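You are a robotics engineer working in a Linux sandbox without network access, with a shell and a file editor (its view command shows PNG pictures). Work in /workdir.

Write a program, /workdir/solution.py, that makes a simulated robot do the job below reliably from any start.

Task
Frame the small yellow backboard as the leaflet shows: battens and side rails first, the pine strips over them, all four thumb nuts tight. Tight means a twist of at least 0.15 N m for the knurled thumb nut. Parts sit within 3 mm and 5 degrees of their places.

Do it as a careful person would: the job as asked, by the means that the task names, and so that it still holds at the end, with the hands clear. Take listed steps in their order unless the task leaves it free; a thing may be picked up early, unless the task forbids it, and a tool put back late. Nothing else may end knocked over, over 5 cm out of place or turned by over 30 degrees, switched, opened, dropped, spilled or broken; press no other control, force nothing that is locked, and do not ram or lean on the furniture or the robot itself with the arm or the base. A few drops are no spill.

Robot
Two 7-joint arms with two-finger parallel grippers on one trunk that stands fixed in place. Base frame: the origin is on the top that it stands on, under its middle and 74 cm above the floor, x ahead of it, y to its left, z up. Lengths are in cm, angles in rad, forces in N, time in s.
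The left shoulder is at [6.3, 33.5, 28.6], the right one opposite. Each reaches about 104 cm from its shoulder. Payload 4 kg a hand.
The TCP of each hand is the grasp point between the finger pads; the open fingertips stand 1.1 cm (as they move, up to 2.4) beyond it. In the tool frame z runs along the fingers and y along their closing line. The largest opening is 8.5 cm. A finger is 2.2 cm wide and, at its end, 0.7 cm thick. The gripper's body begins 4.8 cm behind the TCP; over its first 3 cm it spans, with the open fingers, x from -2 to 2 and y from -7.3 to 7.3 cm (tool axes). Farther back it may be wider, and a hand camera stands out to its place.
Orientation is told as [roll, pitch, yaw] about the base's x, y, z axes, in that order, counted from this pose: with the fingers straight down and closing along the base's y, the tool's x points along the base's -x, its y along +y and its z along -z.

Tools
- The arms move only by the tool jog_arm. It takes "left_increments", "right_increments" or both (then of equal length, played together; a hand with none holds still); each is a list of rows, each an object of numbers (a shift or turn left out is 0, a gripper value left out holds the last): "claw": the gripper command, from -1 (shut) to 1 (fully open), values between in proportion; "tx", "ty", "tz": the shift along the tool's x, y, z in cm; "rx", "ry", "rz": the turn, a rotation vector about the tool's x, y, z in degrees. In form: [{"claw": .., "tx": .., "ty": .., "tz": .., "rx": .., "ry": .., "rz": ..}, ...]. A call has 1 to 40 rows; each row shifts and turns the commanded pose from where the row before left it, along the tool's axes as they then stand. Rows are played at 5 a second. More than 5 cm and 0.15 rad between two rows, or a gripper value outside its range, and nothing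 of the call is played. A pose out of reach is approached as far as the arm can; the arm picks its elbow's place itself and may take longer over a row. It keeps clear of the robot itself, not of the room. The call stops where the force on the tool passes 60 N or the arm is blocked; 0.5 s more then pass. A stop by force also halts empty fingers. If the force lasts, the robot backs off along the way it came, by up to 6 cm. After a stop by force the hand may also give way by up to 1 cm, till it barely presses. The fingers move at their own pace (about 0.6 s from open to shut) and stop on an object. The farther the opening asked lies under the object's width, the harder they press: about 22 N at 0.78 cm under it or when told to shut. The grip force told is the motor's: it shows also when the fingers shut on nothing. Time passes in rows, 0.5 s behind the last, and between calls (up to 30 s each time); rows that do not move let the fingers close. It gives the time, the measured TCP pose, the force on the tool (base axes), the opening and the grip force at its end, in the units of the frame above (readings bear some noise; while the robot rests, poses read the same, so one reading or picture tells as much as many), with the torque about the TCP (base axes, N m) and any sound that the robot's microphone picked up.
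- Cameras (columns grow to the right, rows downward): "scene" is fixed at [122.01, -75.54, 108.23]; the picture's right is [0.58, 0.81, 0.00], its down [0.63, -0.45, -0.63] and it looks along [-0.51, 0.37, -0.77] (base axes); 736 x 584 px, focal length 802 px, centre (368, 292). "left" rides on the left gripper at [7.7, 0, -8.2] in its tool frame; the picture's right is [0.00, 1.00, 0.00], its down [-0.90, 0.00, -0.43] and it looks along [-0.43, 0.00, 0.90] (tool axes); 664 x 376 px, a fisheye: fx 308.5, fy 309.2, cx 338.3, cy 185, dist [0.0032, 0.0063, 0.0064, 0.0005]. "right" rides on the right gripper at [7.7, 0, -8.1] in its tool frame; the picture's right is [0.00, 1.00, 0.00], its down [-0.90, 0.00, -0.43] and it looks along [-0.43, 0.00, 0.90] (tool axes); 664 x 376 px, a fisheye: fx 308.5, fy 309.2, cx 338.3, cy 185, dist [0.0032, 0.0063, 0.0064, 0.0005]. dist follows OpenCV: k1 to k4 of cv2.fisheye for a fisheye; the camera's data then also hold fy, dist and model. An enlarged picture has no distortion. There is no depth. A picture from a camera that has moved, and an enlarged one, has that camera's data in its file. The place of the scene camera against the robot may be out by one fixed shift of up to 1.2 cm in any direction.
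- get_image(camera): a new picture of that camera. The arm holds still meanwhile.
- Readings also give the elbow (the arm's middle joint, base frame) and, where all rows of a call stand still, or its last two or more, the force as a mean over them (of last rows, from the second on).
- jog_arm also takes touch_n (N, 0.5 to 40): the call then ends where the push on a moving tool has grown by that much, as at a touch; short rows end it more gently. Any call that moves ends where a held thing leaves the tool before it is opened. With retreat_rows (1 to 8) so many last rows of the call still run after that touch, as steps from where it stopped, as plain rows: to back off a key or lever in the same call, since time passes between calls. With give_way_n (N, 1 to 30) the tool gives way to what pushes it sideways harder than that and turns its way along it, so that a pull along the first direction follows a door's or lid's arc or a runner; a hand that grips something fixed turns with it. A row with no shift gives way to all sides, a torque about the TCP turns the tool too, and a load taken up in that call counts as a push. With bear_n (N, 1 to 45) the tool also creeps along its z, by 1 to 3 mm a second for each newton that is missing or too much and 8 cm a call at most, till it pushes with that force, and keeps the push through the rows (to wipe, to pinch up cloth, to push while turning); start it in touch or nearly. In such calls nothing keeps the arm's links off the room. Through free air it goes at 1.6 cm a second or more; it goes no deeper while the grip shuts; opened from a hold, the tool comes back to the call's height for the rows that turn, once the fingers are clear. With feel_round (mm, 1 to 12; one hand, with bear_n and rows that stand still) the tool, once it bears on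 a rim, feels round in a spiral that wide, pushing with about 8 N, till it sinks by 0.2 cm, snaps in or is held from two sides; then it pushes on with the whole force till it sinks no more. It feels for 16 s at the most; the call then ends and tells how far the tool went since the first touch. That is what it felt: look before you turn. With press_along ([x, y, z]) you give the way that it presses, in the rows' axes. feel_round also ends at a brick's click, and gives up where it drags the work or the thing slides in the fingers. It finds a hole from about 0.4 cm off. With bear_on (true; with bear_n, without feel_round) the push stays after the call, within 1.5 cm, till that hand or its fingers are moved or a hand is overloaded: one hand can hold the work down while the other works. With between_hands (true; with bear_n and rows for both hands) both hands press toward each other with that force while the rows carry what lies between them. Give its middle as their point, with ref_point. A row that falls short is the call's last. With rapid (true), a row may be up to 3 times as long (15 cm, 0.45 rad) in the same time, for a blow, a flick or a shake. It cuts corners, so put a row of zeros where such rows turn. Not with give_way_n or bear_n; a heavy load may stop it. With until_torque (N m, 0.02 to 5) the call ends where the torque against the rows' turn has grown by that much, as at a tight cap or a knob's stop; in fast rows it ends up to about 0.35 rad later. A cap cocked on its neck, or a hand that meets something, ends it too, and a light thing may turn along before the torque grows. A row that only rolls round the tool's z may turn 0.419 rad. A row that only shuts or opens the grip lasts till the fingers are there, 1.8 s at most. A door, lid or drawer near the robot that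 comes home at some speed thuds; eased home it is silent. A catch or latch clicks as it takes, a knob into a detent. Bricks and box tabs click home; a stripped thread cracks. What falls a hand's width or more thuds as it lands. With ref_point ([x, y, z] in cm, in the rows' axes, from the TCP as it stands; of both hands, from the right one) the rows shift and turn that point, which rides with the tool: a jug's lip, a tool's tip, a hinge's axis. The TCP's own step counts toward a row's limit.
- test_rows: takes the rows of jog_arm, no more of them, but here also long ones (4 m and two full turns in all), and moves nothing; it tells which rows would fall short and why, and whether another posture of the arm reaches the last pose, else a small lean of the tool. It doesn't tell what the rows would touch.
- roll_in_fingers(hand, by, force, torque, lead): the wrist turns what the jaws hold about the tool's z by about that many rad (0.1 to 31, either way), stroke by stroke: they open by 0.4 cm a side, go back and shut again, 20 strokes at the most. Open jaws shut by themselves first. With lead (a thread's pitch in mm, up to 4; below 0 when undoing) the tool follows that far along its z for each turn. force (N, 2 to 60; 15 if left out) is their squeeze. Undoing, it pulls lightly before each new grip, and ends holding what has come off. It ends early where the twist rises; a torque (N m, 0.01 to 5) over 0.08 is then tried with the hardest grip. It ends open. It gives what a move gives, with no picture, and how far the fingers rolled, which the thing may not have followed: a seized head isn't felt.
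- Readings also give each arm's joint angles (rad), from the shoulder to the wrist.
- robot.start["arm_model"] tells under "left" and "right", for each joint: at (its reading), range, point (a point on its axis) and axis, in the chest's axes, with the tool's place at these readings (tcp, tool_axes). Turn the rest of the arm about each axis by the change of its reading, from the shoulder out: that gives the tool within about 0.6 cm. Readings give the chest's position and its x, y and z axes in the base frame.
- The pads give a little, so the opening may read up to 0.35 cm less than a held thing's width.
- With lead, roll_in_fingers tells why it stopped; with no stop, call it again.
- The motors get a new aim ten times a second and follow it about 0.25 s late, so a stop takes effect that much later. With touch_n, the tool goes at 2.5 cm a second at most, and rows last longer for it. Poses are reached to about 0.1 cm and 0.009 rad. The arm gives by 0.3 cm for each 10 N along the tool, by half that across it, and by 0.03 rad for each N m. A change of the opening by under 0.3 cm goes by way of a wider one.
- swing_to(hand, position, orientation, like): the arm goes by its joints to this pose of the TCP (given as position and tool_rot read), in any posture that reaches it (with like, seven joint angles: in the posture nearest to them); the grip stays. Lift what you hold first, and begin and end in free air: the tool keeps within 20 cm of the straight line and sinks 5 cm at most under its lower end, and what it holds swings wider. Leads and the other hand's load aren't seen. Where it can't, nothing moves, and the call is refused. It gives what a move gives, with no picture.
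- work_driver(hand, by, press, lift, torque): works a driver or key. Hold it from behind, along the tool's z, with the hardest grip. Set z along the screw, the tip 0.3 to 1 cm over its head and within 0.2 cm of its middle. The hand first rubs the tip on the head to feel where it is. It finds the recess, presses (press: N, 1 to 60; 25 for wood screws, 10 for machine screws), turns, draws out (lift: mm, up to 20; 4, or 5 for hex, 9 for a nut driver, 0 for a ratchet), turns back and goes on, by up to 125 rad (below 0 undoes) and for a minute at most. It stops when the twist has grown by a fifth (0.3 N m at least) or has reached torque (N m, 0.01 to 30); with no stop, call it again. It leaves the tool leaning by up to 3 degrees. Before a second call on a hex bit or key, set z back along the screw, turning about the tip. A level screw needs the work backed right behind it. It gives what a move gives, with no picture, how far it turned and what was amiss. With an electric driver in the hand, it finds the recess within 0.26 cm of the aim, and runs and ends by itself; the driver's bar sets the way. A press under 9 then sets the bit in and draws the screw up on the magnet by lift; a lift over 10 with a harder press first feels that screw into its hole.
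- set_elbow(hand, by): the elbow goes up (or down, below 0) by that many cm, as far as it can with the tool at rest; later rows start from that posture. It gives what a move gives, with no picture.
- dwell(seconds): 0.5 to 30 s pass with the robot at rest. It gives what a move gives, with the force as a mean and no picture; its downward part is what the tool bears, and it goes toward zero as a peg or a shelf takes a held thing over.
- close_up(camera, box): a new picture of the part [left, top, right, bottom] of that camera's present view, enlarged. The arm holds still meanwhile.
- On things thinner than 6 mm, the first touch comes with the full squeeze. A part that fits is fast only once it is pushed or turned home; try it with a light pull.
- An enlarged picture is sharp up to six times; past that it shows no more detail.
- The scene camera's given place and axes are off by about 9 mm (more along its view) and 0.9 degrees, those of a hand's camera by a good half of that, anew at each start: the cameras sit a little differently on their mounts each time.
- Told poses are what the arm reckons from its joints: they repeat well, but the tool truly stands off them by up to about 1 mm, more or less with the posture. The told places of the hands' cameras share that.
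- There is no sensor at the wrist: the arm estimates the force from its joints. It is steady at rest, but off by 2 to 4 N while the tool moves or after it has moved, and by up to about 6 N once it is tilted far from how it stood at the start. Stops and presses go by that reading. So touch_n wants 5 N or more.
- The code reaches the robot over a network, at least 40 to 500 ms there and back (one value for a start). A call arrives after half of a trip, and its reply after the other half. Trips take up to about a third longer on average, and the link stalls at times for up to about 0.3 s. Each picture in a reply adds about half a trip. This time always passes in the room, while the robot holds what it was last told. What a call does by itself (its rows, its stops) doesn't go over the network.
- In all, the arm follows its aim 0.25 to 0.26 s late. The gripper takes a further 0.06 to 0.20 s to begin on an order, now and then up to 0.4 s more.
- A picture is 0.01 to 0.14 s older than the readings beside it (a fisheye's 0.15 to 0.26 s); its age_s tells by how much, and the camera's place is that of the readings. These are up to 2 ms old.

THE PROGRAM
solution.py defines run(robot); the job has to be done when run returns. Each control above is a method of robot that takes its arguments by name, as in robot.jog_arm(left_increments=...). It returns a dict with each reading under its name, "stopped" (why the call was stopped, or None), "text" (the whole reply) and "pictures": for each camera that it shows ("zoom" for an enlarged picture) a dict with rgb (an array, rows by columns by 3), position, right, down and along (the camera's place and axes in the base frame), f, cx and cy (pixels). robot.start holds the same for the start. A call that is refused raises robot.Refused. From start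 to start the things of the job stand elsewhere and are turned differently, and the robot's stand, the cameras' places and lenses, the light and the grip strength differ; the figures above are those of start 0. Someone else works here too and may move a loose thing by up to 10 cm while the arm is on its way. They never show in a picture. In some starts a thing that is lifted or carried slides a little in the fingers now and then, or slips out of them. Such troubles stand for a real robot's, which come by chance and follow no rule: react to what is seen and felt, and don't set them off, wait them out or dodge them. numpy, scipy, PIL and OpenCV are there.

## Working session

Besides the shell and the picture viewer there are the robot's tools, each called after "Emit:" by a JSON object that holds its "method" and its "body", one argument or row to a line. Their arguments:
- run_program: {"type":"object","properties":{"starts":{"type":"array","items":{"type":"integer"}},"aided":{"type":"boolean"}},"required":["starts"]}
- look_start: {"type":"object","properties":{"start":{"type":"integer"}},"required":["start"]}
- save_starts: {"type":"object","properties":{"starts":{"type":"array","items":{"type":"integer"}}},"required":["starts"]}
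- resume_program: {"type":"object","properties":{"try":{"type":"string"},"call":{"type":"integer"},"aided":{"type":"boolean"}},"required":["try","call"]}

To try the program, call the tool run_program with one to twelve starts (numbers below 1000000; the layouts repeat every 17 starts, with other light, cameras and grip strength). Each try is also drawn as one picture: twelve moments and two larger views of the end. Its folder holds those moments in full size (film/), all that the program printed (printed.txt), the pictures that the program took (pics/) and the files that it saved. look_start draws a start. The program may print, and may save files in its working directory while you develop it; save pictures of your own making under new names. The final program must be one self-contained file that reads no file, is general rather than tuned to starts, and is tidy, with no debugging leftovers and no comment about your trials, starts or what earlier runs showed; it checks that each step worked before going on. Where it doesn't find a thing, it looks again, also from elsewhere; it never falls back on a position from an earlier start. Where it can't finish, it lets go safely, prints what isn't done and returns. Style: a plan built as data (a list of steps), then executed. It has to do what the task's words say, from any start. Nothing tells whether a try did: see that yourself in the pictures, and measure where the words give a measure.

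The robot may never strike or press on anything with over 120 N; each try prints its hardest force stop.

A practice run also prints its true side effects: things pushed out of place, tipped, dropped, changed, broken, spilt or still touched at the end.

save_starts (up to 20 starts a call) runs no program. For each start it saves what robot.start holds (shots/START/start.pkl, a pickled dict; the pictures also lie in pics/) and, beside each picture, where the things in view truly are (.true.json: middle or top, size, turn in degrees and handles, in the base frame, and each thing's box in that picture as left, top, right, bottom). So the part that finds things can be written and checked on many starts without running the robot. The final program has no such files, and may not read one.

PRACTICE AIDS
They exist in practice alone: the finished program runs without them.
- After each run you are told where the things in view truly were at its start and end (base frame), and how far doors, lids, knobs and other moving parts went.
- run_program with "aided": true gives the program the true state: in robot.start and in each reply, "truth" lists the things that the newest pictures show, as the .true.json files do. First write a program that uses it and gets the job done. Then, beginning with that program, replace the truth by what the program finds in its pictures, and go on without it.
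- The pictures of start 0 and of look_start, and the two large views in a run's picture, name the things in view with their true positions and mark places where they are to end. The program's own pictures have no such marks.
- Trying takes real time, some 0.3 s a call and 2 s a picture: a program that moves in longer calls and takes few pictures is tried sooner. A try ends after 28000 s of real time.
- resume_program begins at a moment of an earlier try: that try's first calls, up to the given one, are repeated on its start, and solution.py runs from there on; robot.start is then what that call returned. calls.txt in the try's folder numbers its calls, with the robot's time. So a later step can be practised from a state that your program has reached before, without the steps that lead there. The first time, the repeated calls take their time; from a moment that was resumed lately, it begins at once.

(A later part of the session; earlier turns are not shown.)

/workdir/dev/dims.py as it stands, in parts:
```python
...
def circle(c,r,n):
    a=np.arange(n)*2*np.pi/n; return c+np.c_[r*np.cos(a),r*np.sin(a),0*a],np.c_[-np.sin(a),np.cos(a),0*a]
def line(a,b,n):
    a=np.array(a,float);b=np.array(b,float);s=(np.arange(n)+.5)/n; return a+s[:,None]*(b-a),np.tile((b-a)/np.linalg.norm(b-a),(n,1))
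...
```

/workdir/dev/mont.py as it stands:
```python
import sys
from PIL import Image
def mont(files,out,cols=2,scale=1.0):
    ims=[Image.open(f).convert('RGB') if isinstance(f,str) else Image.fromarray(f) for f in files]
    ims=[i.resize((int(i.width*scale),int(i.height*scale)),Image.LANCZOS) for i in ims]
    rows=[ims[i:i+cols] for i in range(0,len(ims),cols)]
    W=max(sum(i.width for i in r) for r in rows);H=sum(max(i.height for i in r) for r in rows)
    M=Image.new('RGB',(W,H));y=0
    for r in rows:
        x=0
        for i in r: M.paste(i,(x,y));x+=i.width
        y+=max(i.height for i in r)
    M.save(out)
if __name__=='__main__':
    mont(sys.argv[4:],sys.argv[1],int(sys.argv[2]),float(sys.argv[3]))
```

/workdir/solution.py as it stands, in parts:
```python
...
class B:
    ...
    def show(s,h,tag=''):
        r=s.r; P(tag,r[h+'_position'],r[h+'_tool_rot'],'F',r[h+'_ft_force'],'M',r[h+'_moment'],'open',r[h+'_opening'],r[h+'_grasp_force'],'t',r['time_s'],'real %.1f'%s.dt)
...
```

View /workdir/dev/m0.png

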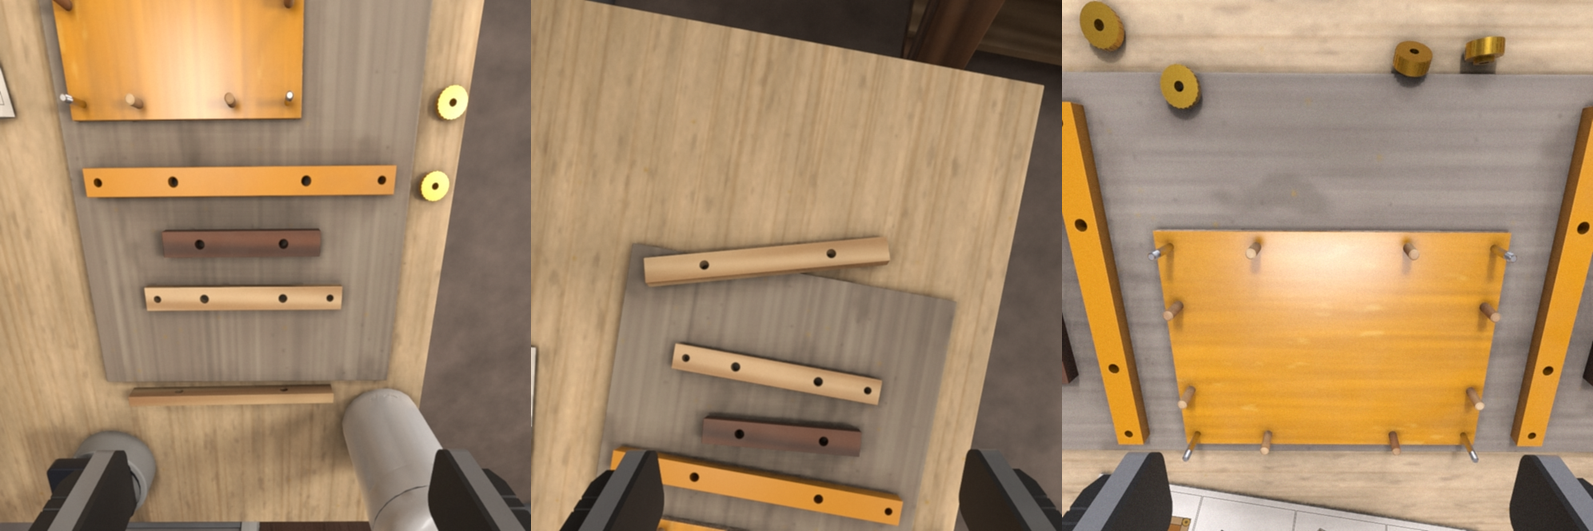

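```bash
mkdir -p /workdir/src; cd /workdir; cat > src/a_head.py <<'E'
"""Frames the yellow backboard: battens, side rails, pine strips, then the four thumb nuts.

The right hand does the work and its camera does the looking.  Every thing is found by fitting
the edges of its shape to pictures.  Lengths are in cm, angles in degrees unless said otherwise,
and a pose is a 4 x 4 matrix in the base frame.
"""
import itertools
from collections import namedtuple

import cv2
import numpy as np
from scipy.spatial.transform import Rotation

cv2.setNumThreads(1)

# ---------------------------------------------------------------- the kit and the plan

Kind = namedtuple('Kind', 'size dowel_holes stud_holes')
KINDS = {
    'batten': Kind((28.0, 2.4, 1.8), 6.0, 12.8),
    'side rail': Kind((15.1, 2.4, 1.8), 4.0, None),
    'short strip': Kind((20.0, 2.4, 1.2), 4.0, 8.8),
    'long strip': Kind((23.1, 2.4, 1.2), 6.0, None),
    'nut': Kind((2.52, 2.52, 1.2), None, None),
}
BACKBOARD_SIZE = (28.0, 20.0, 0.9)
WORK_BOARD_SIZE = (80.0, 32.0, 0.9)
DOWEL_TOP, STUD_TOP = 2.9, 4.15     # over the backboard's face

# One step for each part, in the leaflet's order: the middle of its place and its turn, in the
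# frame of the backboard's face.
Step = namedtuple('Step', 'kind x y z turn')
PLAN = (
    [Step('batten', 0.0, y, 0.9, 0) for y in (8.8, -8.8)]
    + [Step('side rail', x, 0.0, 0.9, 90) for x in (-12.8, 12.8)]
    + [Step('short strip', x, 0.0, 2.4, 90) for x in (-12.8, 12.8)]
    + [Step('long strip', 0.0, y, 2.4, 0) for y in (8.8, -8.8)]
    + [Step('nut', x, y, 3.6, 0) for y in (8.8, -8.8) for x in (-12.8, 12.8)]
)


# ---------------------------------------------------------------- poses

def frame(rotation=None, place=(0, 0, 0)):
    pose = np.eye(4)
    if rotation is not None:
        pose[:3, :3] = rotation
    pose[:3, 3] = place
    return pose


def shift(x=0.0, y=0.0, z=0.0):
    return frame(place=(x, y, z))


def turn(axis, degrees):
    pose = np.eye(4)
    a, b = {'x': (1, 2), 'y': (2, 0), 'z': (0, 1)}[axis]
    cos, sin = np.cos(np.radians(degrees)), np.sin(np.radians(degrees))
    pose[a, a], pose[a, b], pose[b, a], pose[b, b] = cos, -sin, sin, cos
    return pose


def invert(pose):
    return frame(pose[:3, :3].T, -pose[:3, :3].T @ pose[:3, 3])


def apply(pose, points):
    return np.asarray(points) @ pose[:3, :3].T + pose[:3, 3]


def from_twist(twist):
    """The pose of a shift and a rotation vector (rad)."""
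    return frame(cv2.Rodrigues(np.array(twist[3:], float))[0], twist[:3])


def to_twist(pose):
    return np.r_[pose[:3, 3], Rotation.from_matrix(pose[:3, :3]).as_rotvec()]


def heading(pose):
    return np.degrees(np.arctan2(pose[1, 0], pose[0, 0]))


def tilt(pose):
    """The angle between the pose's z axis and the vertical, whichever end is up."""
    return np.degrees(np.arccos(min(1.0, abs(pose[2, 2]))))


def norm(vector):
    return float(np.linalg.norm(vector))

E
cat > src/b_shapes.py <<'E'

# ---------------------------------------------------------------- shapes

SIDE, END, HOLE, ROUND = range(4)
SIGNS = np.array(list(itertools.product((-1, 1), repeat=3)))


class Shape:
    """A rigid thing: its edges, its upright rods, and the boxes that it fills.

    An edge row holds a point, its tangent, the normals of the two faces and the edge's sort.
    """

    def __init__(self):
        self.edges = np.zeros((0, 13))
        self.rods = []
        self.boxes = []

    def add_edges(self, points, tangent, first, second, sort):
        columns = [np.broadcast_to(c, points.shape) for c in (points, tangent, first, second)]
        self.edges = np.vstack([self.edges, np.column_stack(columns + [np.full(len(points), sort)])])

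    def add_box(self, size, z=0.0):
        half, axes = np.array(size) / 2, np.eye(3)
        self.boxes.append((shift(z=z), half))
        for along, a, b in ((0, 1, 2), (1, 0, 2)):
            count = int(np.clip(size[along] / 0.6, 7, 40))
            spread = (np.arange(count) + 0.5) / count * 2 - 1
            for sign_a, sign_b in itertools.product((-1, 1), repeat=2):
                first, second = sign_a * axes[a], sign_b * axes[b]
                points = (spread[:, None] * axes[along] + first + second) * half + (0, 0, z)
                self.add_edges(points, axes[along], first, second, (SIDE, END)[along])

    def add_circle(self, centre, radius, face, sort, count=12):
        angle = np.arange(count) * 2 * np.pi / count
        out = np.c_[np.cos(angle), np.sin(angle), 0 * angle]
        face = np.array([0, 0, face])
        self.add_edges(centre + radius * out, np.cross((0, 0, 1), out), face,
                       face if sort == HOLE else out, sort)

    def add_peg(self, x, y, radius, top, tip_radius):
        self.rods.append((x, y, radius, 0.1, top - 0.2))
        self.add_circle(np.array([x, y, top]), tip_radius, 1, ROUND, 8)
        self.boxes.append((shift(x, y, top / 2), np.array([0.75 * radius, 0.75 * radius, top / 2])))

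    def joined(self, other, pose):
        """This shape with another one fixed to it at a pose that is not tilted."""
        whole = Shape()
        moved = other.edges.copy()
        moved[:, :12] = (moved[:, :12].reshape(-1, 3) @ pose[:3, :3].T).reshape(-1, 12)
        moved[:, :3] += pose[:3, 3]
        x, y, z = pose[:3, 3]
        whole.edges = np.vstack([self.edges, moved])
        whole.rods = self.rods + [(x, y, r, z + low, z + high) for _, _, r, low, high in other.rods]
        whole.boxes = self.boxes + other.boxes_at(pose)
        return whole

    def boxes_at(self, pose):
        return [(pose @ place, half) for place, half in self.boxes]

    def outline(self, eye):
        """Points, tangents and sorts of the edges that face an eye given in the shape's frame."""
        sight = eye - self.edges[:, :3]
        sight /= np.linalg.norm(sight, axis=1)[:, None]
        facing = np.maximum((sight * self.edges[:, 6:9]).sum(1), (sight * self.edges[:, 9:12]).sum(1))
        rows = [self.edges[facing > np.where(self.edges[:, 12] == HOLE, 0.3, 0.02)][:, [0, 1, 2, 3, 4, 5, 12]]]
        for x, y, radius, low, high in self.rods:
            away = eye[:2] - (x, y)
            if norm(away) > 3 * radius:
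                angles = np.arctan2(away[1], away[0]) + np.array([-1, 1]) * np.arccos(radius / norm(away))
                rows.append([(x + radius * np.cos(a), y + radius * np.sin(a), z, 0, 0, 1, ROUND)
                             for a in angles for z in np.linspace(low, high, 3 + int(1.5 * (high - low)))])
        rows = np.vstack(rows)
        return rows[:, :3], rows[:, 3:6], rows[:, 6].astype(int)


def part_shape(name):
    kind, shape = KINDS[name], Shape()
    half = np.array(kind.size) / 2
    if name == 'nut':
        shape.boxes = [(turn('z', a), half * (0.85, 0.48, 1)) for a in (0, 60, 120)]
        shape.rods.append((0, 0, half[0], -0.4, 0.4))
        holes = [(0, 0.33)]
    else:
        shape.add_box(kind.size)
        holes = [(sign * x, radius) for x, radius in ((kind.dowel_holes, 0.46), (kind.stud_holes, 0.375))
                 if x for sign in (-1, 1)]
    for face in (-1, 1):
        for x, radius in holes:
            shape.add_circle(np.array([x, 0, face * half[2]]), radius, face, HOLE, 16)
        if name == 'nut':
            shape.add_circle(np.array([0, 0, face * half[2]]), half[0], face, ROUND, 32)
    return shape


def board_shape(size, pegs=False):
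    """A board whose frame lies in the middle of its upper face."""
    shape = Shape()
    shape.add_box(size, -size[2] / 2)
    if pegs:
        for a, b in itertools.product((-1, 1), repeat=2):
            shape.add_peg(6.0 * a, 8.8 * b, 0.4, DOWEL_TOP, 0.29)
            shape.add_peg(12.8 * a, 4.0 * b, 0.4, DOWEL_TOP, 0.29)
            shape.add_peg(12.8 * a, 8.8 * b, 0.3, STUD_TOP, 0.2)
    return shape


SHAPES = {name: part_shape(name) for name in KINDS}
BACKBOARD = board_shape(BACKBOARD_SIZE, pegs=True)
WORK_BOARD = board_shape(WORK_BOARD_SIZE)


class Thing:
    """A shape at a pose, with how well the pictures bear it out."""

    def __init__(self, kind, shape, pose, score=0.0):
        self.kind, self.shape, self.pose, self.score = kind, shape, pose, score

    @property
    def place(self):
        return self.pose[:3, 3]

    def boxes(self):
        return self.shape.boxes_at(self.pose)


def in_box_axes(points, boxes):
    """The points in each box's axes (box, point, 3), and the half sizes to compare them with."""
    poses = np.array([pose for pose, _ in boxes])
    halves = np.array([half for _, half in boxes])
    return (points[None] - poses[:, None, :3, 3]) @ poses[:, :3, :3], halves[:, None]


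def clearance(points, boxes):
    """The least distance from the points to the boxes, below 0 if one lies inside."""
    local, halves = in_box_axes(points, boxes)
    out = np.abs(local) - halves
    return float((np.linalg.norm(np.maximum(out, 0), axis=2) + np.minimum(out.max(axis=2), 0)).min())


def hidden(eye, points, boxes):
    """Which of the points a box hides from the eye."""
    local, halves = in_box_axes(np.vstack([eye, points]), boxes)
    start, ray = local[:, :1], local[:, 1:] - local[:, :1] + 1e-9
    near, far = (-(halves - 0.04) - start) / ray, ((halves - 0.04) - start) / ray
    enter, leave = np.minimum(near, far).max(axis=2), np.maximum(near, far).min(axis=2)
    return ((enter < leave) & (enter < 1) & (leave > 0)).any(axis=0)


def finger_reach(opening):
    """How far the fingertips stand beyond the TCP."""
    return float(np.interp(opening, (2.4, 3.3, 5.0, 7.0, 8.5), (2.4, 2.33, 2.08, 1.6, 1.08)))


def gripper_boxes(opening):
    """The fingers, the gripper's body, the wrist and the camera, in the tool frame."""
    tip, inner = finger_reach(opening), opening / 2
    boxes = []
    for side in (-1, 1):
        for low, high, thick in ((0, 1.2, 0.8), (1.2, 2.6, 1.3), (2.6, 4.2, 2.0), (4.2, 7.2, 3.4)):
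            boxes.append((shift(0, side * (inner + thick / 2), tip - (low + high) / 2),
                          np.array([1.1 if low < 4 else 1.9, thick / 2, (high - low) / 2])))
    boxes.append((shift(z=-6.3), np.array([2.0, 6.3 + opening / 8.5, 1.5])))
    boxes.append((shift(z=-20.0), np.array([4.2, 4.6, 12.2])))
    boxes.append((shift(7.9, 0, -10.6), np.array([2.2, 2.6, 2.4])))
    return boxes

E
cat > src/c_vision.py <<'E'

# ---------------------------------------------------------------- fitting shapes to pictures

Match = namedtuple('Match', 'points seen normals targets weights sorts')
LOOSE = np.array([1.0, 1.0, 1.0, 0.3, 0.3, 0.3])
LEVEL = np.array([3.0, 3.0, 0.1, 0.003, 0.003, 0.3])
COARSE, FINE = (0.8, 0.6, 0.4, 0.25, 0.15, 0.1), (0.3, 0.2, 0.1, 0.06)


class View:
    """An enlarged picture of the hand camera.  `mount` corrects the camera's told pose."""

    def __init__(self, picture, tool, opening, mount):
        left, _, right = np.linalg.svd(np.column_stack([picture[k] for k in ('right', 'down', 'along')]))
        self.told = frame(left @ right, picture['position'])
        self.mount, self.tool = mount, tool
        self.focal, self.centre = picture['f'], np.array([picture['cx'], picture['cy']]) - 0.5
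        self.tone = np.log(picture['rgb'].astype(np.float32) + 30)
        self.gripper = [(tool @ pose, half + 0.12) for pose, half in gripper_boxes(opening)[:-2]]
        self.blurred = {}

    @property
    def pose(self):
        return self.told @ self.mount

    def pixels(self, seen):
        return self.centre + self.focal * seen[:, :2] / np.maximum(seen[:, 2:], 0.1)

    def inside(self, pixels, margin):
        return ((pixels > margin) & (pixels < np.array(self.tone.shape[1::-1]) - 1 - margin)).all(axis=1)

    def shows(self, points, margin=5):
        points = np.atleast_2d(points)
        pixels = self.pixels(apply(invert(self.pose), points))
        return self.inside(pixels, margin) & ~hidden(self.pose[:3, 3], points, self.gripper)

    def sample(self, level, pixels):
        if level not in self.blurred:
            self.blurred[level] = cv2.GaussianBlur(self.tone, (0, 0), 0.7 * level)
        return cv2.remap(self.blurred[level], pixels.astype(np.float32), None, cv2.INTER_LINEAR,
                         borderMode=cv2.BORDER_REPLICATE)

    def match(self, thing, reach, others=()):
        """Seeks an edge in the picture within reach of each visible edge point of the thing."""
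        camera = self.pose
        points, tangents, sorts = thing.shape.outline(apply(invert(thing.pose), camera[:3, 3]))
        relative = invert(camera) @ thing.pose
        seen = apply(relative, points)
        pixels = self.pixels(seen)
        along = self.pixels(apply(relative, points + 0.01 * tangents)) - pixels
        length = np.linalg.norm(along, axis=1) + 1e-9
        keep = (seen[:, 2] > 2) & self.inside(pixels, 4) & (length * seen[:, 2] > 0.002 * self.focal)
        if keep.any():
            keep[keep] = ~hidden(camera[:3, 3], apply(thing.pose, points[keep]),
                                 self.gripper + thing.boxes() + list(others))
        if keep.sum() < 6:
            return None
        points, seen, pixels, sorts = points[keep], seen[keep], pixels[keep], sorts[keep]
        along = along[keep] / length[keep, None]
        normals = np.c_[-along[:, 1], along[:, 0]]
        span = np.maximum(2.0, reach * self.focal / seen[:, 2])
        span[sorts == HOLE] = np.minimum(span, 0.4 * self.focal / seen[:, 2])[sorts == HOLE]
        level = int(2 ** np.clip(np.round(np.log2(np.median(span) / 6)), 0, 4))
        steps = np.linspace(-1, 1, 25)
        grid = pixels[:, None] + (steps * span[:, None])[..., None] * normals[:, None]
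        across, lengthwise = (
            np.linalg.norm(self.sample(level, grid + level * d[:, None])
                           - self.sample(level, grid - level * d[:, None]), axis=2)
            for d in (normals, along))
        contrast = across - 0.6 * lengthwise
        before, here, after = across[:, :-2], across[:, 1:-1], across[:, 2:]
        firm = np.clip(contrast[:, 1:-1], 0, None) * ((here > before) & (here >= after))
        best = (np.sqrt(firm) * np.exp(-0.7 * steps[1:-1] ** 2)).argmax(axis=1)
        before, here, after, firm = (a[np.arange(len(best)), best] for a in (before, here, after, firm))
        finer = np.clip(0.5 * (after - before) / np.maximum(2 * here - before - after, 1e-6), -0.5, 0.5)
        offsets = (steps[best + 1] + finer / 12) * span
        weights = firm ** 2 / (firm ** 2 + 0.07 ** 2)
        return Match(points, seen, normals, pixels + offsets[:, None] * normals, weights, sorts)

    def errors(self, match, pose):
        """How far (cm) each matched point lies off its edge, and how that grows as it moves."""
        seen = apply(invert(self.pose) @ pose, match.points)
        depth = match.seen[:, 2]
        errors = ((self.pixels(seen) - match.targets) * match.normals).sum(1) * depth / self.focal
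        slopes = np.c_[match.normals, -(match.normals * seen[:, :2]).sum(1) / seen[:, 2]]
        return errors, slopes, seen


def fit(things, views, reaches, freedom=LOOSE, others=(), mount=None):
    """Moves the things until their edges meet those in the views.

    `freedom` tells how far each may be expected to be from where it began, in its own axes.
    With `mount`, the correction of the camera's pose is fitted too, in place.
    """
    priors = [thing.pose.copy() for thing in things]
    size = 6 * len(things) + 6
    for reach in reaches:
        matches = [(i, view, view.match(thing, reach, others))
                   for i, thing in enumerate(things) for view in views]
        for _ in range(2):
            strength = np.r_[np.tile(freedom, len(things)), [0.6] * 3, [0.015] * 3] ** -2.0
            drift = [to_twist(invert(prior) @ thing.pose) for prior, thing in zip(priors, things)]
            drift.append(np.zeros(6) if mount is None else to_twist(mount))
            matrix, vector = np.diag(strength), strength * np.concatenate(drift)
            for i, view, match in matches:
                if match is None:
                    continue
                errors, slopes, seen = view.errors(match, things[i].pose)
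                own = slopes @ (invert(view.pose) @ things[i].pose)[:3, :3]
                rows = np.zeros((len(errors), size))
                rows[:, 6 * i:6 * i + 6] = np.c_[own, np.cross(match.points, own)]
                if mount is not None:
                    rows[:, -6:] = -np.c_[slopes, np.cross(seen, slopes)]
                noise = np.maximum(0.5 * reach, 0.7 * seen[:, 2] / view.focal)
                weights = match.weights / (noise ** 2 + 2 * errors ** 2) / 2
                matrix += rows.T @ (weights[:, None] * rows)
                vector += rows.T @ (weights * errors)
            step = -np.linalg.solve(matrix, vector).reshape(-1, 6)
            for thing, twist in zip(things, step):
                thing.pose = thing.pose @ from_twist(twist)
            if mount is not None:
                mount[:] = mount @ from_twist(step[-1])


def support(thing, views, others=()):
    """For each sort of edge: the share that the views bear out, and how many points they show."""
    found, shown = np.zeros(4), np.zeros(4)
    for view in views:
        match = view.match(thing, 0.15, others)
        if match is not None:
            errors = view.errors(match, thing.pose)[0]
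            close = np.exp(-(errors / (0.05 + 1.0 * match.seen[:, 2] / view.focal)) ** 2)
            found += np.bincount(match.sorts, match.weights * close, 4)
            shown += np.bincount(match.sorts, minlength=4)
    return found / np.maximum(shown, 1), shown


def rate(thing, views, others=()):
    """Scores a thing from 0 to 1; every sort of edge has to be there, and enough of it in view."""
    shares, shown = support(thing, views, others)
    weights = np.minimum(shown / (30, 7, 12, 20), 1)
    mean = np.exp((weights * np.log(shares + 0.02)).sum() / max(weights.sum(), 1e-9))
    thing.score = float(mean * min(1.0, weights.sum() / 1.8))
    return thing.score

E
cat > src/d_find.py <<'E'

# ---------------------------------------------------------------- finding things

WORKSPACE = ((-8.0, -42.0), (118.0, 6.0))
FOUND = 0.45


def moved(image, x, y):
    """The image read x and y pixels farther on."""
    return cv2.warpAffine(image, np.float32([[1, 0, -x], [0, 1, -y]]), image.shape[1::-1])


def peaks(image, least, radius, most):
    """Column, row and value of the highest local maxima."""
    if image.max() < least:
        return []
    rows, columns = np.nonzero((image >= least) & (image == cv2.dilate(image, np.ones((2 * radius + 1,) * 2))))
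    order = np.argsort(-image[rows, columns])[:most]
    return [(columns[i], rows[i], float(image[rows[i], columns[i]])) for i in order]


class Plan:
    """A view redrawn from straight above, as if all that it shows lay at one height."""
    CELL = 0.1

    def __init__(self, view, height):
        self.view, self.height = view, height
        (x0, y0), (x1, y1) = WORKSPACE
        grid = np.stack(np.meshgrid(np.arange(x0, x1), np.arange(y0, y1), [height]), -1).reshape(-1, 3)
        grid = grid[view.shows(grid)]
        self.origin = grid[:, :2].min(axis=0) - 1
        size = tuple(int(n) for n in (grid[:, :2].max(axis=0) + 1 - self.origin) / self.CELL // 2 * 2)
        lens = np.array([[view.focal, 0, view.centre[0]], [0, view.focal, view.centre[1]], [0, 0, 1]])
        plane = np.array([[self.CELL, 0, self.origin[0]], [0, self.CELL, self.origin[1]], [0, 0, height], [0, 0, 1]])
        self.tone = cv2.warpPerspective(view.tone, lens @ invert(view.pose)[:3] @ plane, size,
                                        flags=cv2.INTER_LINEAR | cv2.WARP_INVERSE_MAP,
                                        borderMode=cv2.BORDER_REPLICATE)
        grey = cv2.GaussianBlur(self.tone.mean(axis=2), (0, 0), 1.2)
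        self.holes = np.min(self.ring(grey, 0.8), axis=0) - grey

    def ring(self, image, radius):
        angles = np.arange(10) * np.pi / 5
        return [moved(image, radius / self.CELL * np.cos(a), radius / self.CELL * np.sin(a)) for a in angles]

    def point(self, column, row, height):
        """Where the sight line through a pixel of the plan is at this height."""
        eye = self.view.pose[:3, 3]
        ray = np.r_[self.origin + self.CELL * np.array([column, row]), self.height] - eye
        return eye + ray * (height - eye[2]) / ray[2]

    def lines(self):
        """At half the resolution: edge strength, its two parts by doubled angle, and dark holes."""
        smooth = cv2.GaussianBlur(self.tone, (0, 0), 1.0)
        dx, dy = (cv2.Sobel(smooth, -1, *order, scale=0.25) for order in ((1, 0), (0, 1)))
        thin = cv2.Canny((1000 * dx).astype(np.int16), (1000 * dy).astype(np.int16), 15, 25, L2gradient=True) > 0
        xx, yy, xy = (dx * dx).sum(2), (dy * dy).sum(2), (dx * dy).sum(2)
        gain = 4.5 * thin / (xx + yy + 0.08 ** 2)
        maps = cv2.GaussianBlur(np.dstack([gain * (xx + yy), gain * (xx - yy), gain * 2 * xy]), (0, 0), 1.8)
        holes = cv2.dilate(np.clip(self.holes / 0.25, 0, 1), np.ones((4, 4)))
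        return np.dstack([maps, holes])[::2, ::2].astype(np.float32)

    def rectangles(self, templates, most):
        """For each (length, width, hole offsets): the best few (column, row, heading)."""
        lines, cell = self.lines(), 2 * self.CELL
        middle = np.array(lines.shape[1::-1]) / 2
        found = [[] for _ in templates]
        for angle in np.arange(0, 180, 1.5):
            axes = turn('z', angle)[:2, :2]
            size = (2 * np.abs(axes.T) @ middle).astype(int)
            back = np.c_[axes, middle - axes @ size / 2]
            strength, cos, sin, holes = cv2.split(
                cv2.warpAffine(lines, back, tuple(size), flags=cv2.INTER_LINEAR | cv2.WARP_INVERSE_MAP))
            aligned = float(np.cos(np.radians(2 * angle))) * cos + float(np.sin(np.radians(2 * angle))) * sin
            sides, ends = (np.clip(sign * 2.5 * aligned - 1.5 * strength, 0, 1) for sign in (-1, 1))
            if cv2.blur(sides, (70, 1)).max() < 0.4:
                continue
            for hits, (length, width, offsets) in zip(found, templates):
                side = cv2.blur(sides, (int(length / cell) | 1, 1))
                end = cv2.blur(cv2.dilate(ends, np.ones((1, 3))), (1, int(0.8 * width / cell) | 1))
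                terms = [np.sqrt(moved(side, 0, width / 2 / cell) * moved(side, 0, -width / 2 / cell)),
                         (moved(end, length / 2 / cell, 0) + moved(end, -length / 2 / cell, 0)) / 2]
                if offsets:
                    terms.append(sum(moved(holes, x / cell, 0) for x in offsets) / len(offsets))
                score = (terms[0] + sum(terms)) / (len(terms) + 1)
                hits += [(value, 2 * back @ (x, y, 1), angle) for x, y, value in peaks(score, 0.4, 4, most)]
        return [self.distinct(hits, most) for hits in found]

    def distinct(self, hits, most):
        kept = []
        for _, place, angle in sorted(hits, key=lambda hit: -hit[0]):
            if len(kept) < most and all(norm(place - other[:2]) * self.CELL > 1.2 for other in kept):
                kept.append((*place, angle))
        return kept

    def nut_spots(self):
        """Dark holes and small brass-coloured patches."""
        yellow = cv2.GaussianBlur(self.tone[..., 1] - self.tone[..., 2], (0, 0), 4)
        patches = yellow - np.sort(self.ring(yellow, 2.2), axis=0)[-3]
        return [spot[:2] for spot in peaks(self.holes, 0.2, 8, 40) + peaks(patches, 0.13, 12, 12)]


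def find_backboard(view, shape):
    best = Thing('backboard', shape, np.eye(4))
    face = WORK_BOARD_SIZE[2] + BACKBOARD_SIZE[2]
    for height in (face,) if shape is BACKBOARD else (face, face + 1.8, face + 3.0):
        plan = Plan(view, height)
        for column, row, angle in plan.rectangles([(*BACKBOARD_SIZE[:2], ())], 3)[0]:
            x, y, _ = plan.point(column, row, height)
            board = Thing('backboard', shape, shift(x, y, face) @ turn('z', angle))
            fit([board], [view], COARSE, np.array([2, 2, 0.7, 0.015, 0.015, 0.2]))
            if rate(board, [view]) > best.score:
                best = board
    return best if best.score > FOUND else None


def bar_guesses(plan, kinds):
    templates, cases = [], []
    for name in kinds:
        kind = KINDS[name]
        length, width, height = kind.size
        offsets = [sign * x for x in (kind.dowel_holes, kind.stud_holes) if x for sign in (-1, 1)]
        templates += [(length, width, offsets), (length, height, ())]
        cases += [(name, height, 0), (name, width, 90)]
    for (name, height, roll), hits in zip(cases, plan.rectangles(templates, 5)):
        for column, row, angle in hits:
            top = frame(place=plan.point(column, row, WORK_BOARD_SIZE[2] + height - 0.3))
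            yield Thing(name, SHAPES[name], top @ shift(z=-height / 2) @ turn('z', angle) @ turn('x', roll))


def best_nut(place, views, others):
    """The nut that fits best round a place: lying flat, leaning or standing on its rim."""
    best = None
    for lean, angle in [(0, 0)] + [(lean, angle) for lean in (40, 90) for angle in range(0, 360 - 2 * lean // 90 * 90 * (lean == 90), 45)]:
        nut = Thing('nut', SHAPES['nut'], frame(place=place) @ turn('z', angle) @ turn('x', lean))
        fit([nut], views, COARSE[1:], np.array([1, 1, 1, 0.3, 0.3, 0.01]), others)
        if rate(nut, views, others) > (best.score if best else -1):
            best = nut
        if best.score > 0.75:
            break
    return best
E
cat > dev/build.sh <<'E'
#!/bin/bash
# usage: dev/build.sh [tail files...]  -> core.py (importable) and solution.py (core + tails)
cd /workdir; cat src/[a-z]_*.py > dev/core.py
if [ "$1" != "-n" ]; then cat dev/core.py "$@" > solution.py; fi
E
chmod +x dev/build.sh; dev/build.sh -n
cat > dev/off.py <<'E'
import sys,pickle,json,time,numpy as np,cv2
sys.path.insert(0,'/workdir/dev')
from core import *
import core
from mont import mont
DOWN_=np.diag([-1.,1,-1])
def toolpose(s,h='right'): return frame(Rotation.from_euler('xyz',s[h+'_tool_rot']).as_matrix()@DOWN_,s[h+'_position'])
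def load(run,mount=None):
    mount=np.eye(4) if mount is None else mount
    L=pickle.load(open(run+'/log.pkl','rb'))
    V=[]
    for l in L:
        if l['cam']=='right' and l['box'] is not None:
            v=View(l['pic'],toolpose(l['state']),l['state']['right_opening'],mount); v.rgb=l['pic']['rgb']; V.append(v)
    return V,mount
NM={'small yellow backboard':'backboard','yellow frame batten':'batten','brown side rail':'side rail','short pine cover strip':'short strip','long pine cover strip':'long strip','knurled thumb nut':'nut','picture frame leaflet':'leaf','frame work board':'work'}
def truth(start):
    t=json.load(open(f'/workdir/shots/{start%17}/pics/000_scene.true.json'))['things']
    return [(NM[x['name']],np.array(x['centre']),x['yaw'],x['tilt']) for x in t]
def draw(v,things,scale=1,others=(),boxes=False):
    im=cv2.resize(v.rgb,None,fx=scale,fy=scale,interpolation=cv2.INTER_CUBIC)
    for t in things:
        m=v.match(t,0.15,others)
        if m is None: continue
        for p,w in zip(v.pixels(m.seen),m.weights):
            cv2.circle(im,(int((p[0]+.5)*scale),int((p[1]+.5)*scale)),1,(0,0,255) if w>.4 else (255,0,0),-1)
    if boxes:
        for T,h in v.gripper:
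            P=v.pixels(apply(invert(v.pose)@T,SIGNS*h))*scale
            for i in range(8):
                for j in (1,2,4):
                    if not i&j and abs(P[[i,i|j]]).max()<5000: cv2.line(im,tuple(P[i].astype(int)),tuple(P[i|j].astype(int)),(0,255,0),1)
    return im
STARTS=[17,19,20,21,22,24,26,28,29,30,31,32]
E
cat > dev/t1.py <<'E'
from off import *
for s in STARTS:
    V,mount=load(f'runs/010_start{s}'); t0=time.time()
    Bs=[find_backboard(V[i],BACKBOARD) for i in (0,2,4)]
    tr=[t for t in truth(s) if t[0]=='backboard'][0]
    if None in Bs: print(s,[b and b.score for b in Bs]); continue
    print(s,[(np.round(b.place[:2]-tr[1][:2],2).tolist(),round(b.score,2)) for b in Bs],'%.1fs'%(time.time()-t0),end=' ')
    b=Bs[0]; b.pose=shift(*b.place[:2],1.8)@turn('z',heading(b.pose))
    fit([b],V,(1.2,1.0)+COARSE+(.1,.1),np.array([2,2,.03,.002,.002,.2]),mount=mount)
    print('->',np.round(b.place-tr[1]*[1,1,0],2),round(heading(b.pose),2),tr[2],np.round(support(b,V)[0],2),np.round(to_twist(mount),3))
mont([draw(v,[b],boxes=True) for v in V[:3]],'dev/m0.png',3,.8)
E
python3 dev/t1.py
```

```text
17 [([0.36, -0.18], 0.81), ([0.13, 0.33], 0.86), ([-0.33, 0.14], 0.85)] 3.3s -> [ 0.01 -0.02  1.78] 176.59 -3.0 [0.87 0.87 0.   0.7 ] [ 0.371  0.118  0.18   0.001 -0.    -0.001]
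19 [([-0.46, 0.49], 0.79), ([-0.45, -0.58], 0.83), ([0.51, -0.65], 0.85)] 2.5s -> [-0.26  0.15  1.79] 0.93 0.0 [0.46 0.62 0.   0.41] [-0.359  0.28  -0.724  0.008  0.004 -0.009]
20 [([0.15, -0.55], 0.82), ([0.5, 0.07], 0.86), ([-0.18, 0.37], 0.85)] 2.1s -> [-0.05 -0.1   1.79] -0.03 0.0 [0.88 0.86 0.   0.7 ] [ 0.264  0.077  0.038 -0.01  -0.001 -0.006]
21 [([0.14, -0.22], 0.79), ([0.03, 0.07], 0.85), ([-0.07, 0.16], 0.84)] 1.8s -> [ 0.03 -0.03  1.78] -0.01 0.0 [0.87 0.83 0.   0.66] [ 0.019 -0.105  0.855  0.002  0.002  0.001]
22 [([-0.45, 0.32], 0.81), ([-0.61, -0.3], 0.86), ([0.18, -0.3], 0.87)] 1.9s -> [-0.13  0.01  1.79] 0.03 0.0 [0.89 0.89 0.   0.7 ] [-0.443 -0.106  0.482  0.012  0.003  0.002]
24 [([-0.36, -0.58], 0.79), ([0.67, -0.36], 0.86), ([0.54, 0.78], 0.85)] 2.0s -> [0.06 0.1  1.81] -0.06 0.0 [0.86 0.84 0.   0.68] [-0.351  0.162  0.884 -0.004 -0.002 -0.005]
26 [([0.2, 0.22], 0.82), ([-0.19, 0.15], 0.87), ([-0.16, -0.27], 0.87)] 1.9s -> [ 0.01 -0.02  1.77] -0.04 0.0 [0.89 0.84 0.   0.69] [ 0.107 -0.172 -0.448 -0.003  0.002 -0.001]
28 [([-0.13, 0.5], 0.82), ([-0.43, -0.27], 0.84), ([0.27, -0.67], 0.87)] 2.0s -> [ 0.08 -0.08  1.8 ] 0.71 -179.0 [0.88 0.86 0.   0.69] [-0.201 -0.343 -0.641  0.    -0.     0.002]
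29 [0.8822136091695619, 0.8737167619943715, None]
30 [([0.04, 0.19], 0.8), ([-0.37, -0.14], 0.87), ([-0.08, -0.53], 0.87)] 2.1s -> [-0.   -0.17  1.76] -0.11 0.0 [0.86 0.84 0.   0.71] [ 0.125  0.212 -0.608  0.008 -0.002  0.003]
31 [([-0.26, 0.66], 0.8), ([-0.56, -0.17], 0.85), ([0.21, -0.48], 0.86)] 2.0s -> [0.01 0.08 1.79] -0.09 0.0 [0.88 0.83 0.   0.68] [-0.093 -0.18  -0.559  0.005 -0.005  0.004]
32 [([0.42, 0.76], 0.8), ([-0.7, 0.36], 0.87), ([-0.37, -0.91], 0.88)] 2.0s -> [-0.11  0.29  1.78] 2.38 2.0 [0.41 0.45 0.   0.37] [ 0.095  0.276 -0.755  0.011  0.011 -0.015]/workdir/dev/core.py:484: RuntimeWarning: invalid value encountered in sqrt
  terms = [np.sqrt(moved(side, 0, width / 2 / cell) * moved(side, 0, -width / 2 / cell)),
```

```bash
cd /workdir; python3 - <<'E'
s=open('src/c_vision.py').read()
a=s.index('def fit('); b=s.index('def support(')
s=s[:a]+'''def adjust(thing, matches, reach, prior, freedom, mount=None):
    """Least-squares steps that bring the thing, and the mount if given, to the matched edges."""
    for _ in range(2):
        strength = np.r_[freedom, [0.6] * 3, [0.015] * 3] ** -2.0
        drift = np.r_[to_twist(invert(prior) @ thing.pose), np.zeros(6) if mount is None else to_twist(mount)]
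        matrix, vector = np.diag(strength), strength * drift
        for view, match in matches:
            if match is None:
                continue
            errors, slopes, seen = view.errors(match, thing.pose)
            own = slopes @ (invert(view.pose) @ thing.pose)[:3, :3]
            camera = -np.c_[slopes, np.cross(seen, slopes)] * (mount is not None)
            rows = np.c_[own, np.cross(match.points, own), camera]
            noise = np.maximum(0.5 * reach, 0.7 * seen[:, 2] / view.focal)
            weights = match.weights / (noise ** 2 + 2 * errors ** 2) / 2
            matrix += rows.T @ (weights[:, None] * rows)
            vector += rows.T @ (weights * errors)
        step = -np.linalg.solve(matrix, vector)
        thing.pose = thing.pose @ from_twist(step[:6])
        if mount is not None:
            mount[:] = mount @ from_twist(step[6:])


def fit(thing, views, reaches, freedom=LOOSE, others=(), mount=None):
    """Moves the thing until its edges meet those in the views, and returns its score.

    `freedom` tells how far it may be expected to be from where it began, in its own axes.
    With `mount`, the correction of the camera's pose is fitted too, in place.
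    """
    prior = thing.pose
    for reach in reaches:
        adjust(thing, [(view, view.match(thing, reach, others)) for view in views], reach, prior, freedom, mount)
    return rate(thing, views, others)


'''+s[b:]
open('src/c_vision.py','w').write(s)
s=open('src/d_find.py').read()
s=s.replace("side = cv2.blur(sides, (int(length / cell) | 1, 1))","side = np.abs(cv2.blur(sides, (int(length / cell) | 1, 1)))")
a=s.index('def find_backboard(')
s=s[:a]+'''def find_backboard(view, shape):
    best = Thing('backboard', shape, np.eye(4))
    for height in (FACE,) if shape is BACKBOARD else (FACE, FACE + 1.8, FACE + 3.0):
        plan = Plan(view, height)
        for column, row, angle in plan.rectangles([(*BACKBOARD_SIZE[:2], ())], 3)[0]:
            x, y, _ = plan.point(column, row, height)
            board = Thing('backboard', shape, shift(x, y, FACE) @ turn('z', angle))
            if fit(board, [view], COARSE, np.array([2, 2, 0.7, 0.015, 0.015, 0.2])) > best.score:
                best = board
    return best if best.score > FOUND else None


def calibrate(sightings, mount):
    """Fits the camera's mount so that all sightings of the backboard agree, and returns it."""
    first = sightings[0][1]
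    prior = shift(*first.place[:2], FACE) @ turn('z', heading(first.pose))
    board, matches = Thing('backboard', BACKBOARD, prior), []
    for view, seen in sightings:
        seen.pose = nearest_twin(seen.pose, prior)
        matches.append((view, view.match(seen, 0.15)))
    for reach in (2.0, 0.5):
        adjust(board, matches, reach, prior, LEVEL, mount)
    fit(board, [view for view, _ in sightings], FINE, LEVEL, mount=mount)
    return board


def find_work_board(views, backboard):
    """Follows the work board's long edges, then slides it along them till its ends are met."""
    boxes, best = backboard.boxes(), None
    plan = Plan(views[0], WORK_BOARD_SIZE[2])
    for column, row, angle in plan.rectangles([(WORK_BOARD_SIZE[1], WORK_BOARD_SIZE[1], ())], 3)[0]:
        pass
    return best


def bar_guesses(plan, kinds):
    templates, cases = [], []
    for name in kinds:
        kind = KINDS[name]
        length, width, height = kind.size
        offsets = [sign * x for x in (kind.dowel_holes, kind.stud_holes) if x for sign in (-1, 1)]
        templates += [(length, width, offsets), (length, height, ())]
        cases += [(name, height, 0), (name, width, 90)]
    for (name, height, roll), hits in zip(cases, plan.rectangles(templates, 5)):
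        for column, row, angle in hits:
            top = frame(place=plan.point(column, row, WORK_BOARD_SIZE[2] + height - 0.3))
            yield Thing(name, SHAPES[name], top @ shift(z=-height / 2) @ turn('z', angle) @ turn('x', roll))


def best_nut(place, views, others):
    """The nut that fits best round a place: lying flat, leaning or standing on its rim."""
    stances = [(0, 0)] + [(40, a) for a in range(0, 360, 60)] + [(90, a) for a in range(0, 180, 45)]
    best = Thing('nut', SHAPES['nut'], frame(place=place))
    for lean, angle in stances:
        nut = Thing('nut', SHAPES['nut'], frame(place=place) @ turn('z', angle) @ turn('x', lean))
        if fit(nut, views, COARSE[1:], np.array([0.7, 0.7, 0.7, 0.3, 0.3, 0.01]), others) > best.score:
            best = nut
        if best.score > 0.72 or best.score < 0.03:
            break
    return best


def overlap(thing, boxes):
    return bool(boxes) and clearance(apply(thing.pose, thing.shape.core), boxes) < 0


def find_parts(views, wanted, known):
    """Finds up to so many parts of each kind as `wanted` lists, apart from the known things."""
    plans = [Plan(view, 2.3) for view in views]
    boxes = [box for thing in known for box in thing.boxes()]
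    wanted, found, bars = list(wanted), [], []

    def take(candidates):
        for part in sorted(candidates, key=lambda part: -part.score):
            if part.score > FOUND and part.kind in wanted and not overlap(part, boxes):
                wanted.remove(part.kind)
                found.append(part)
                boxes.extend(part.boxes())

    for plan in plans if set(wanted) - {'nut'} else ():
        for bar in bar_guesses(plan, sorted(set(wanted) - {'nut'})):
            if fit(bar, [plan.view], COARSE[1:], LOOSE, boxes) > 0.6 * FOUND:
                bars.append(bar)
                fit(bar, views, COARSE[2:], LOOSE, boxes)
    take(bars)
    nuts = []
    for plan in plans if 'nut' in wanted else ():
        for column, row in plan.nut_spots():
            top = plan.point(column, row, 1.7)
            if all(norm(top - nut.place) > 1.3 for nut in nuts if nut.score > FOUND) \\
                    and clearance(np.array([top, plan.point(column, row, 2.7)]), boxes) > 0.2:
                nuts.append(best_nut(top - (0, 0, 0.5), views, boxes))
    take(nuts)
    return found
'''
s=s.replace("FOUND = 0.45","FOUND = 0.45\nFACE = WORK_BOARD_SIZE[2] + BACKBOARD_SIZE[2]")
open('src/d_find.py','w').write(s)
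s=open('src/c_vision.py').read()
s=s.replace("LEVEL = np.array([3.0, 3.0, 0.1, 0.003, 0.003, 0.3])","LEVEL = np.array([3.0, 3.0, 0.02, 0.002, 0.002, 0.3])")
open('src/c_vision.py','w').write(s)
s=open('src/b_shapes.py').read()
s=s.replace("        holes = [(0, 0.33)]\n","        holes = [(0, 0.33)]\n").replace("""    for face in (-1, 1):
        for x, radius in holes:""","""    shape.core = np.linspace(-1, 1, int(kind.size[0]))[:, None] * (half[0] - 0.8, 0, 0)
    for face in (-1, 1):
        for x, radius in holes:""").replace("        self.boxes = []\n\n    def add_edges","        self.boxes = []\n        self.core = np.zeros((1, 3))\n\n    def add_edges")
open('src/b_shapes.py','w').write(s)
s=open('src/a_head.py').read()
s=s.replace('''def norm(vector)''','''def nearest_twin(pose, other):
    """The pose, or the same turned half round its z axis, whichever is nearer to the other."""
    return pose if pose[:3, 0] @ other[:3, 0] >= 0 else pose @ turn('z', 180)


def norm(vector)''')
open('src/a_head.py','w').write(s)
E
dev/build.sh -n
cat > dev/t1.py <<'E'
from off import *
ST=[int(a) for a in sys.argv[1:]] or STARTS
for s in ST:
    V,mount=load(f'runs/010_start{s}'); t0=time.time()
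    S=[(V[i],find_backboard(V[i],BACKBOARD)) for i in (0,2,4)]
    T=truth(s); tr=[t for t in T if t[0]=='backboard'][0]
    b=calibrate([x for x in S if x[1]],mount)
    t1=time.time()
    F=find_parts(V,[p.kind for p in PLAN],[b])
    print(s,np.round(b.place-tr[1]*[1,1,0],2),round(b.score,2),len(F),'%.1f %.1fs'%(t1-t0,time.time()-t1))
    o=''
    for f in F:
        t=min([t for t in T if t[0]==f.kind],key=lambda t:norm(t[1]-f.place))
        e=f.place-t[1]; bad=abs(e).max()>.25 or abs(tilt(f.pose)-t[3])>5 or f.score<.6
        o+=(f"\n    !{f.kind} {t[1]} e{np.round(e,2)} T{tilt(f.pose):.0f}/{t[3]} s{f.score:.2f} {np.round(support(f,V)[0],2)}\n" if bad else f" {f.kind[:2]}{f.score:.2f}")
    print('   ',o)
mont([draw(v,F) for v in V[:4]],'dev/m0.png',2,1)
E
python3 dev/t1.py
```

```text
17 [ 0.01 -0.02  1.79] 0.83 12 2.3 23.5s
     sh0.93 sh0.92 ba0.89 ba0.89 lo0.85 lo0.84 si0.80
    !side rail [ 76.5 -17.    1.8] e[-0.17  0.04  0.1 ] T10/0 s0.64 [0.54 0.56 0.78 0.  ]
 nu0.86
    !nut [ 43.7 -28.3   1.5] e[-0.04 -0.04 -0.02] T5/0 s0.82 [0.   0.   0.76 0.85]

    !nut [ 27.2 -30.5   1.5] e[-0.1  -0.14 -0.07] T13/0 s0.81 [0.   0.   0.75 0.83]

    !nut [ 58.9 -35.2   0.6] e[ 0.05 -0.14  0.21] T14/0 s0.76 [0.   0.   0.67 0.82]

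19 [ 0.05 -0.08  1.8 ] 0.82 12 2.9 30.7s
     sh0.93 sh0.92 ba0.90 ba0.89 lo0.88 si0.80 si0.80
    !long strip [ 10.4 -15.2   1.2] e[  0.71 -10.09  -0.71] T74/90 s0.48 [0.55 0.39 0.   0.  ]

    !nut [ 61.3 -30.5   1.5] e[ 0.13 -0.13  0.03] T8/0 s0.81 [0.   0.   0.74 0.85]
 nu0.81 nu0.78 nu0.76
20 [-0.05 -0.1   1.8 ] 0.85 12 2.6 32.3s
     sh0.97 lo0.97 ba0.96 lo0.94 sh0.93 ba0.91 si0.85 si0.80
    !nut [ 43.8 -27.9   1.5] e[-0.11 -0.1   0.05] T5/0 s0.90 [0.   0.   0.91 0.84]

    !nut [ 71.1 -36.1   0.6] e[-0.21 -0.08  0.33] T13/0 s0.82 [0.   0.   0.93 0.69]

    !nut [ 61.8 -34.3   1.2] e[-0.16  0.08  0.09] T41/90 s0.50 [0.   0.   0.53 0.43]

    !nut [ 41.6 -33.6   1.1] e[-0.06 -0.47 -0.  ] T15/51 s0.50 [0.   0.   0.42 0.55]

21 [ 0.05 -0.03  1.79] 0.82 12 1.9 20.7s
     sh0.94 lo0.89 lo0.89 ba0.88 sh0.88 ba0.83 si0.81 si0.76 nu0.86 nu0.83
    !nut [ 49.4 -25.9   1.5] e[-0.07 -0.03  0.04] T9/0 s0.82 [0.   0.   0.77 0.84]
 nu0.77
22 [-0.13  0.01  1.8 ] 0.84 12 2.7 27.4s
     sh0.96
    !long strip [ 90.8 -11.9   1.5] e[-0.11  0.05 -0.09] T5/0 s0.96 [0.96 0.96 0.91 0.  ]

    !short strip [83.5 -9.9  1.5] e[-0.13  0.02  0.02] T5/0 s0.95 [0.91 0.94 0.95 0.  ]
 ba0.93 si0.90 ba0.88 si0.78 lo0.75 nu0.87 nu0.87 nu0.87
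    !nut [ 52.9 -36.    0.6] e[-0.18 -0.12  0.07] T13/0 s0.83 [0.   0.   0.79 0.83]

24 [0.08 0.1  1.81] 0.82 12 2.6 25.3s
     sh0.95 lo0.90 lo0.90 sh0.85 si0.85 ba0.84 ba0.77 si0.76 nu0.85 nu0.82
    !nut [ 41.8 -34.2   1.2] e[-33.14  15.3    0.06] T3/90 s0.52 [0.   0.   0.81 0.27]

    !nut [ 41.8 -34.2   1.2] e[-32.06  27.1    0.06] T4/90 s0.48 [0.   0.   0.82 0.23]

26 [ 0.06 -0.02  1.79] 0.85 11 2.8 26.8s
     sh0.97 sh0.96 lo0.87 ba0.82 si0.76 ba0.73
    !side rail [ 76.8 -23.1   1.8] e[-0.06  0.05  0.1 ] T1/0 s0.59 [0.66 0.39 0.71 0.  ]

    !nut [ 70.9 -36.2   0.6] e[-0.37  0.04  0.63] T12/0 s0.79 [0.   0.   0.96 0.62]

    !nut [ 27.7 -29.    1.5] e[-0.17 -0.05  0.05] T9/0 s0.72 [0.   0.   0.69 0.71]

    !nut [ 46.7 -34.2   1.2] e[-0.08  0.02  0.01] T39/90 s0.56 [0.   0.   0.51 0.57]

    !nut [ 62.9 -33.7   1.1] e[-0.07 -0.35  0.03] T13/47 s0.51 [0.  0.  0.4 0.6]

28 [ 0.05 -0.08  1.8 ] 0.84 12 3.0 26.7s
    
    !long strip [ 90.5 -16.1   1.5] e[ 0.11 -0.1  -0.09] T6/0 s0.97 [0.97 0.95 0.94 0.  ]
 sh0.97 sh0.96 lo0.93 ba0.83
    !side rail [ 27.5 -17.    1.8] e[ 0.11 -0.15  0.51] T5/0 s0.81 [0.83 0.63 0.93 0.  ]
 ba0.75 si0.65 nu0.89
    !nut [ 56.6 -36.2   0.6] e[ 0.27 -0.1   0.06] T8/0 s0.87 [0.   0.   0.85 0.85]

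    !nut [ 46.9 -35.8   0.6] e[ 0.15 -0.21  0.07] T8/0 s0.86 [0.   0.   0.86 0.82]

    !nut [ 11.3 -18.    1.1] e[ 0.47  0.33 -0.22] T35/45 s0.48 [0.   0.   0.44 0.48]

29 [-0.03 -0.05  1.8 ] 0.88 12 3.2 29.4s
     sh0.97
    !long strip [ 90.4 -18.7   1.5] e[ 0.07 -0.06 -0.07] T6/0 s0.96 [0.96 0.93 0.91 0.  ]
 ba0.95 lo0.93 ba0.91 sh0.90 si0.83 si0.78 nu0.89
    !nut [ 12.1 -18.    1.5] e[-0.48 -0.06 -0.68] T10/0 s0.88 [0.   0.   0.87 0.86]
 nu0.87
    !nut [ 39.8 -35.6   0.6] e[ 0.06 -0.14  0.07] T5/0 s0.86 [0.   0.   0.86 0.81]

30 [ 0.04 -0.16  1.78] 0.83 12 2.1 23.5s
     lo0.98 sh0.98 sh0.95 lo0.90 si0.82
    !batten [ 70.4 -35.2   0.9] e[-0.13 -0.36  0.05] T0/0 s0.81 [0.77 0.73 0.88 0.  ]

    !side rail [ 74.8 -10.1   1.8] e[ 0.05 -0.39  0.03] T1/0 s0.78 [0.93 0.66 0.72 0.  ]
 ba0.73
    !nut [ 22.2 -29.8   1.5] e[-0.19 -0.21 -0.31] T2/0 s0.93 [0.   0.   0.95 0.87]

    !nut [ 68.5 -29.5   1.5] e[-0.11 -0.32  0.04] T1/0 s0.89 [0.   0.   0.93 0.81]
 nu0.76
    !nut [ 73.6 -21.    1.5] e[-0.05 -0.33  0.09] T2/0 s0.73 [0.   0.   0.73 0.69]

31 [0.01 0.08 1.8 ] 0.83 12 2.6 27.4s
     lo0.94 ba0.94 sh0.92 ba0.92 lo0.88 sh0.86 si0.82 si0.75 nu0.88
    !nut [ 24.  -31.1   1.5] e[-0.1  -0.03 -0.28] T1/0 s0.87 [0.   0.   0.86 0.84]
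 nu0.85
    !nut [ 52.2 -31.5   1.5] e[-0.05  0.02  0.02] T8/0 s0.82 [0.   0.   0.72 0.88]

32 [-0.03 -0.07  1.8 ] 0.84 12 2.9 25.3s
     sh0.97 lo0.94 ba0.91 sh0.90 lo0.89 ba0.88 si0.84
    !side rail [ 77.5 -16.3   1.8] e[17.29  5.22  1.32] T82/0 s0.75 [0.82 0.65 0.   0.  ]
 nu0.88 nu0.87
    !nut [ 46.3 -26.2   1.5] e[-0.03 -0.09  0.05] T6/0 s0.86 [0.   0.   0.85 0.82]
 nu0.82
```

```bash
cd /workdir; cat > dev/t2.py <<'E'
from off import *
ims=[]
for s,ps in ((20,[(41.6,-33.6,1.1),(61.8,-34.3,1.2),(71.1,-36.1,.6)]),(24,[(46.6,-33.7,1.1),(41.8,-34.2,1.2)]),(32,[(39.6,-34.4,.8)])):
    V,mount=load(f'runs/010_start{s}')
    S=[(V[i],find_backboard(V[i],BACKBOARD)) for i in (0,2,4)]
    b=calibrate([x for x in S if x[1]],mount)
    for p in ps:
        n=best_nut(np.array(p),V,[]); print(s,p,np.round(n.place,2),tilt(n.pose),n.score)
        for v in (V[0],V[2],V[4]):
          for im in (cv2.resize(v.rgb,None,fx=4,fy=4,interpolation=cv2.INTER_CUBIC),draw(v,[n],4)):
            u=v.pixels(apply(invert(v.pose),[p]))[0]
            ims.append(cv2.getRectSubPix(im,(256,256),(float(u[0]*4),float(u[1]*4))))
mont(ims,'dev/m0.png',6,1)
E
python3 dev/t2.py
```

```text
20 (41.6, -33.6, 1.1) [ 41.58 -33.72   1.14] 51.86828343029123 0.8580530597390549
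20 (61.8, -34.3, 1.2) [ 61.77 -34.36   1.03] 79.7971275147179 0.6730541693215218
20 (71.1, -36.1, 0.6) [ 71.08 -36.19   0.58] 0.5307483494593989 0.8836386815985852
24 (46.6, -33.7, 1.1) [ 46.61 -33.57   0.97] 53.56306520297116 0.8596571829930746
24 (41.8, -34.2, 1.2) [ 41.76 -34.36   1.04] 89.14808341840065 0.5041154612340519
32 (39.6, -34.4, 0.8) [ 39.68 -34.41   0.85] 24.457415865361973 0.8208314842527467
```

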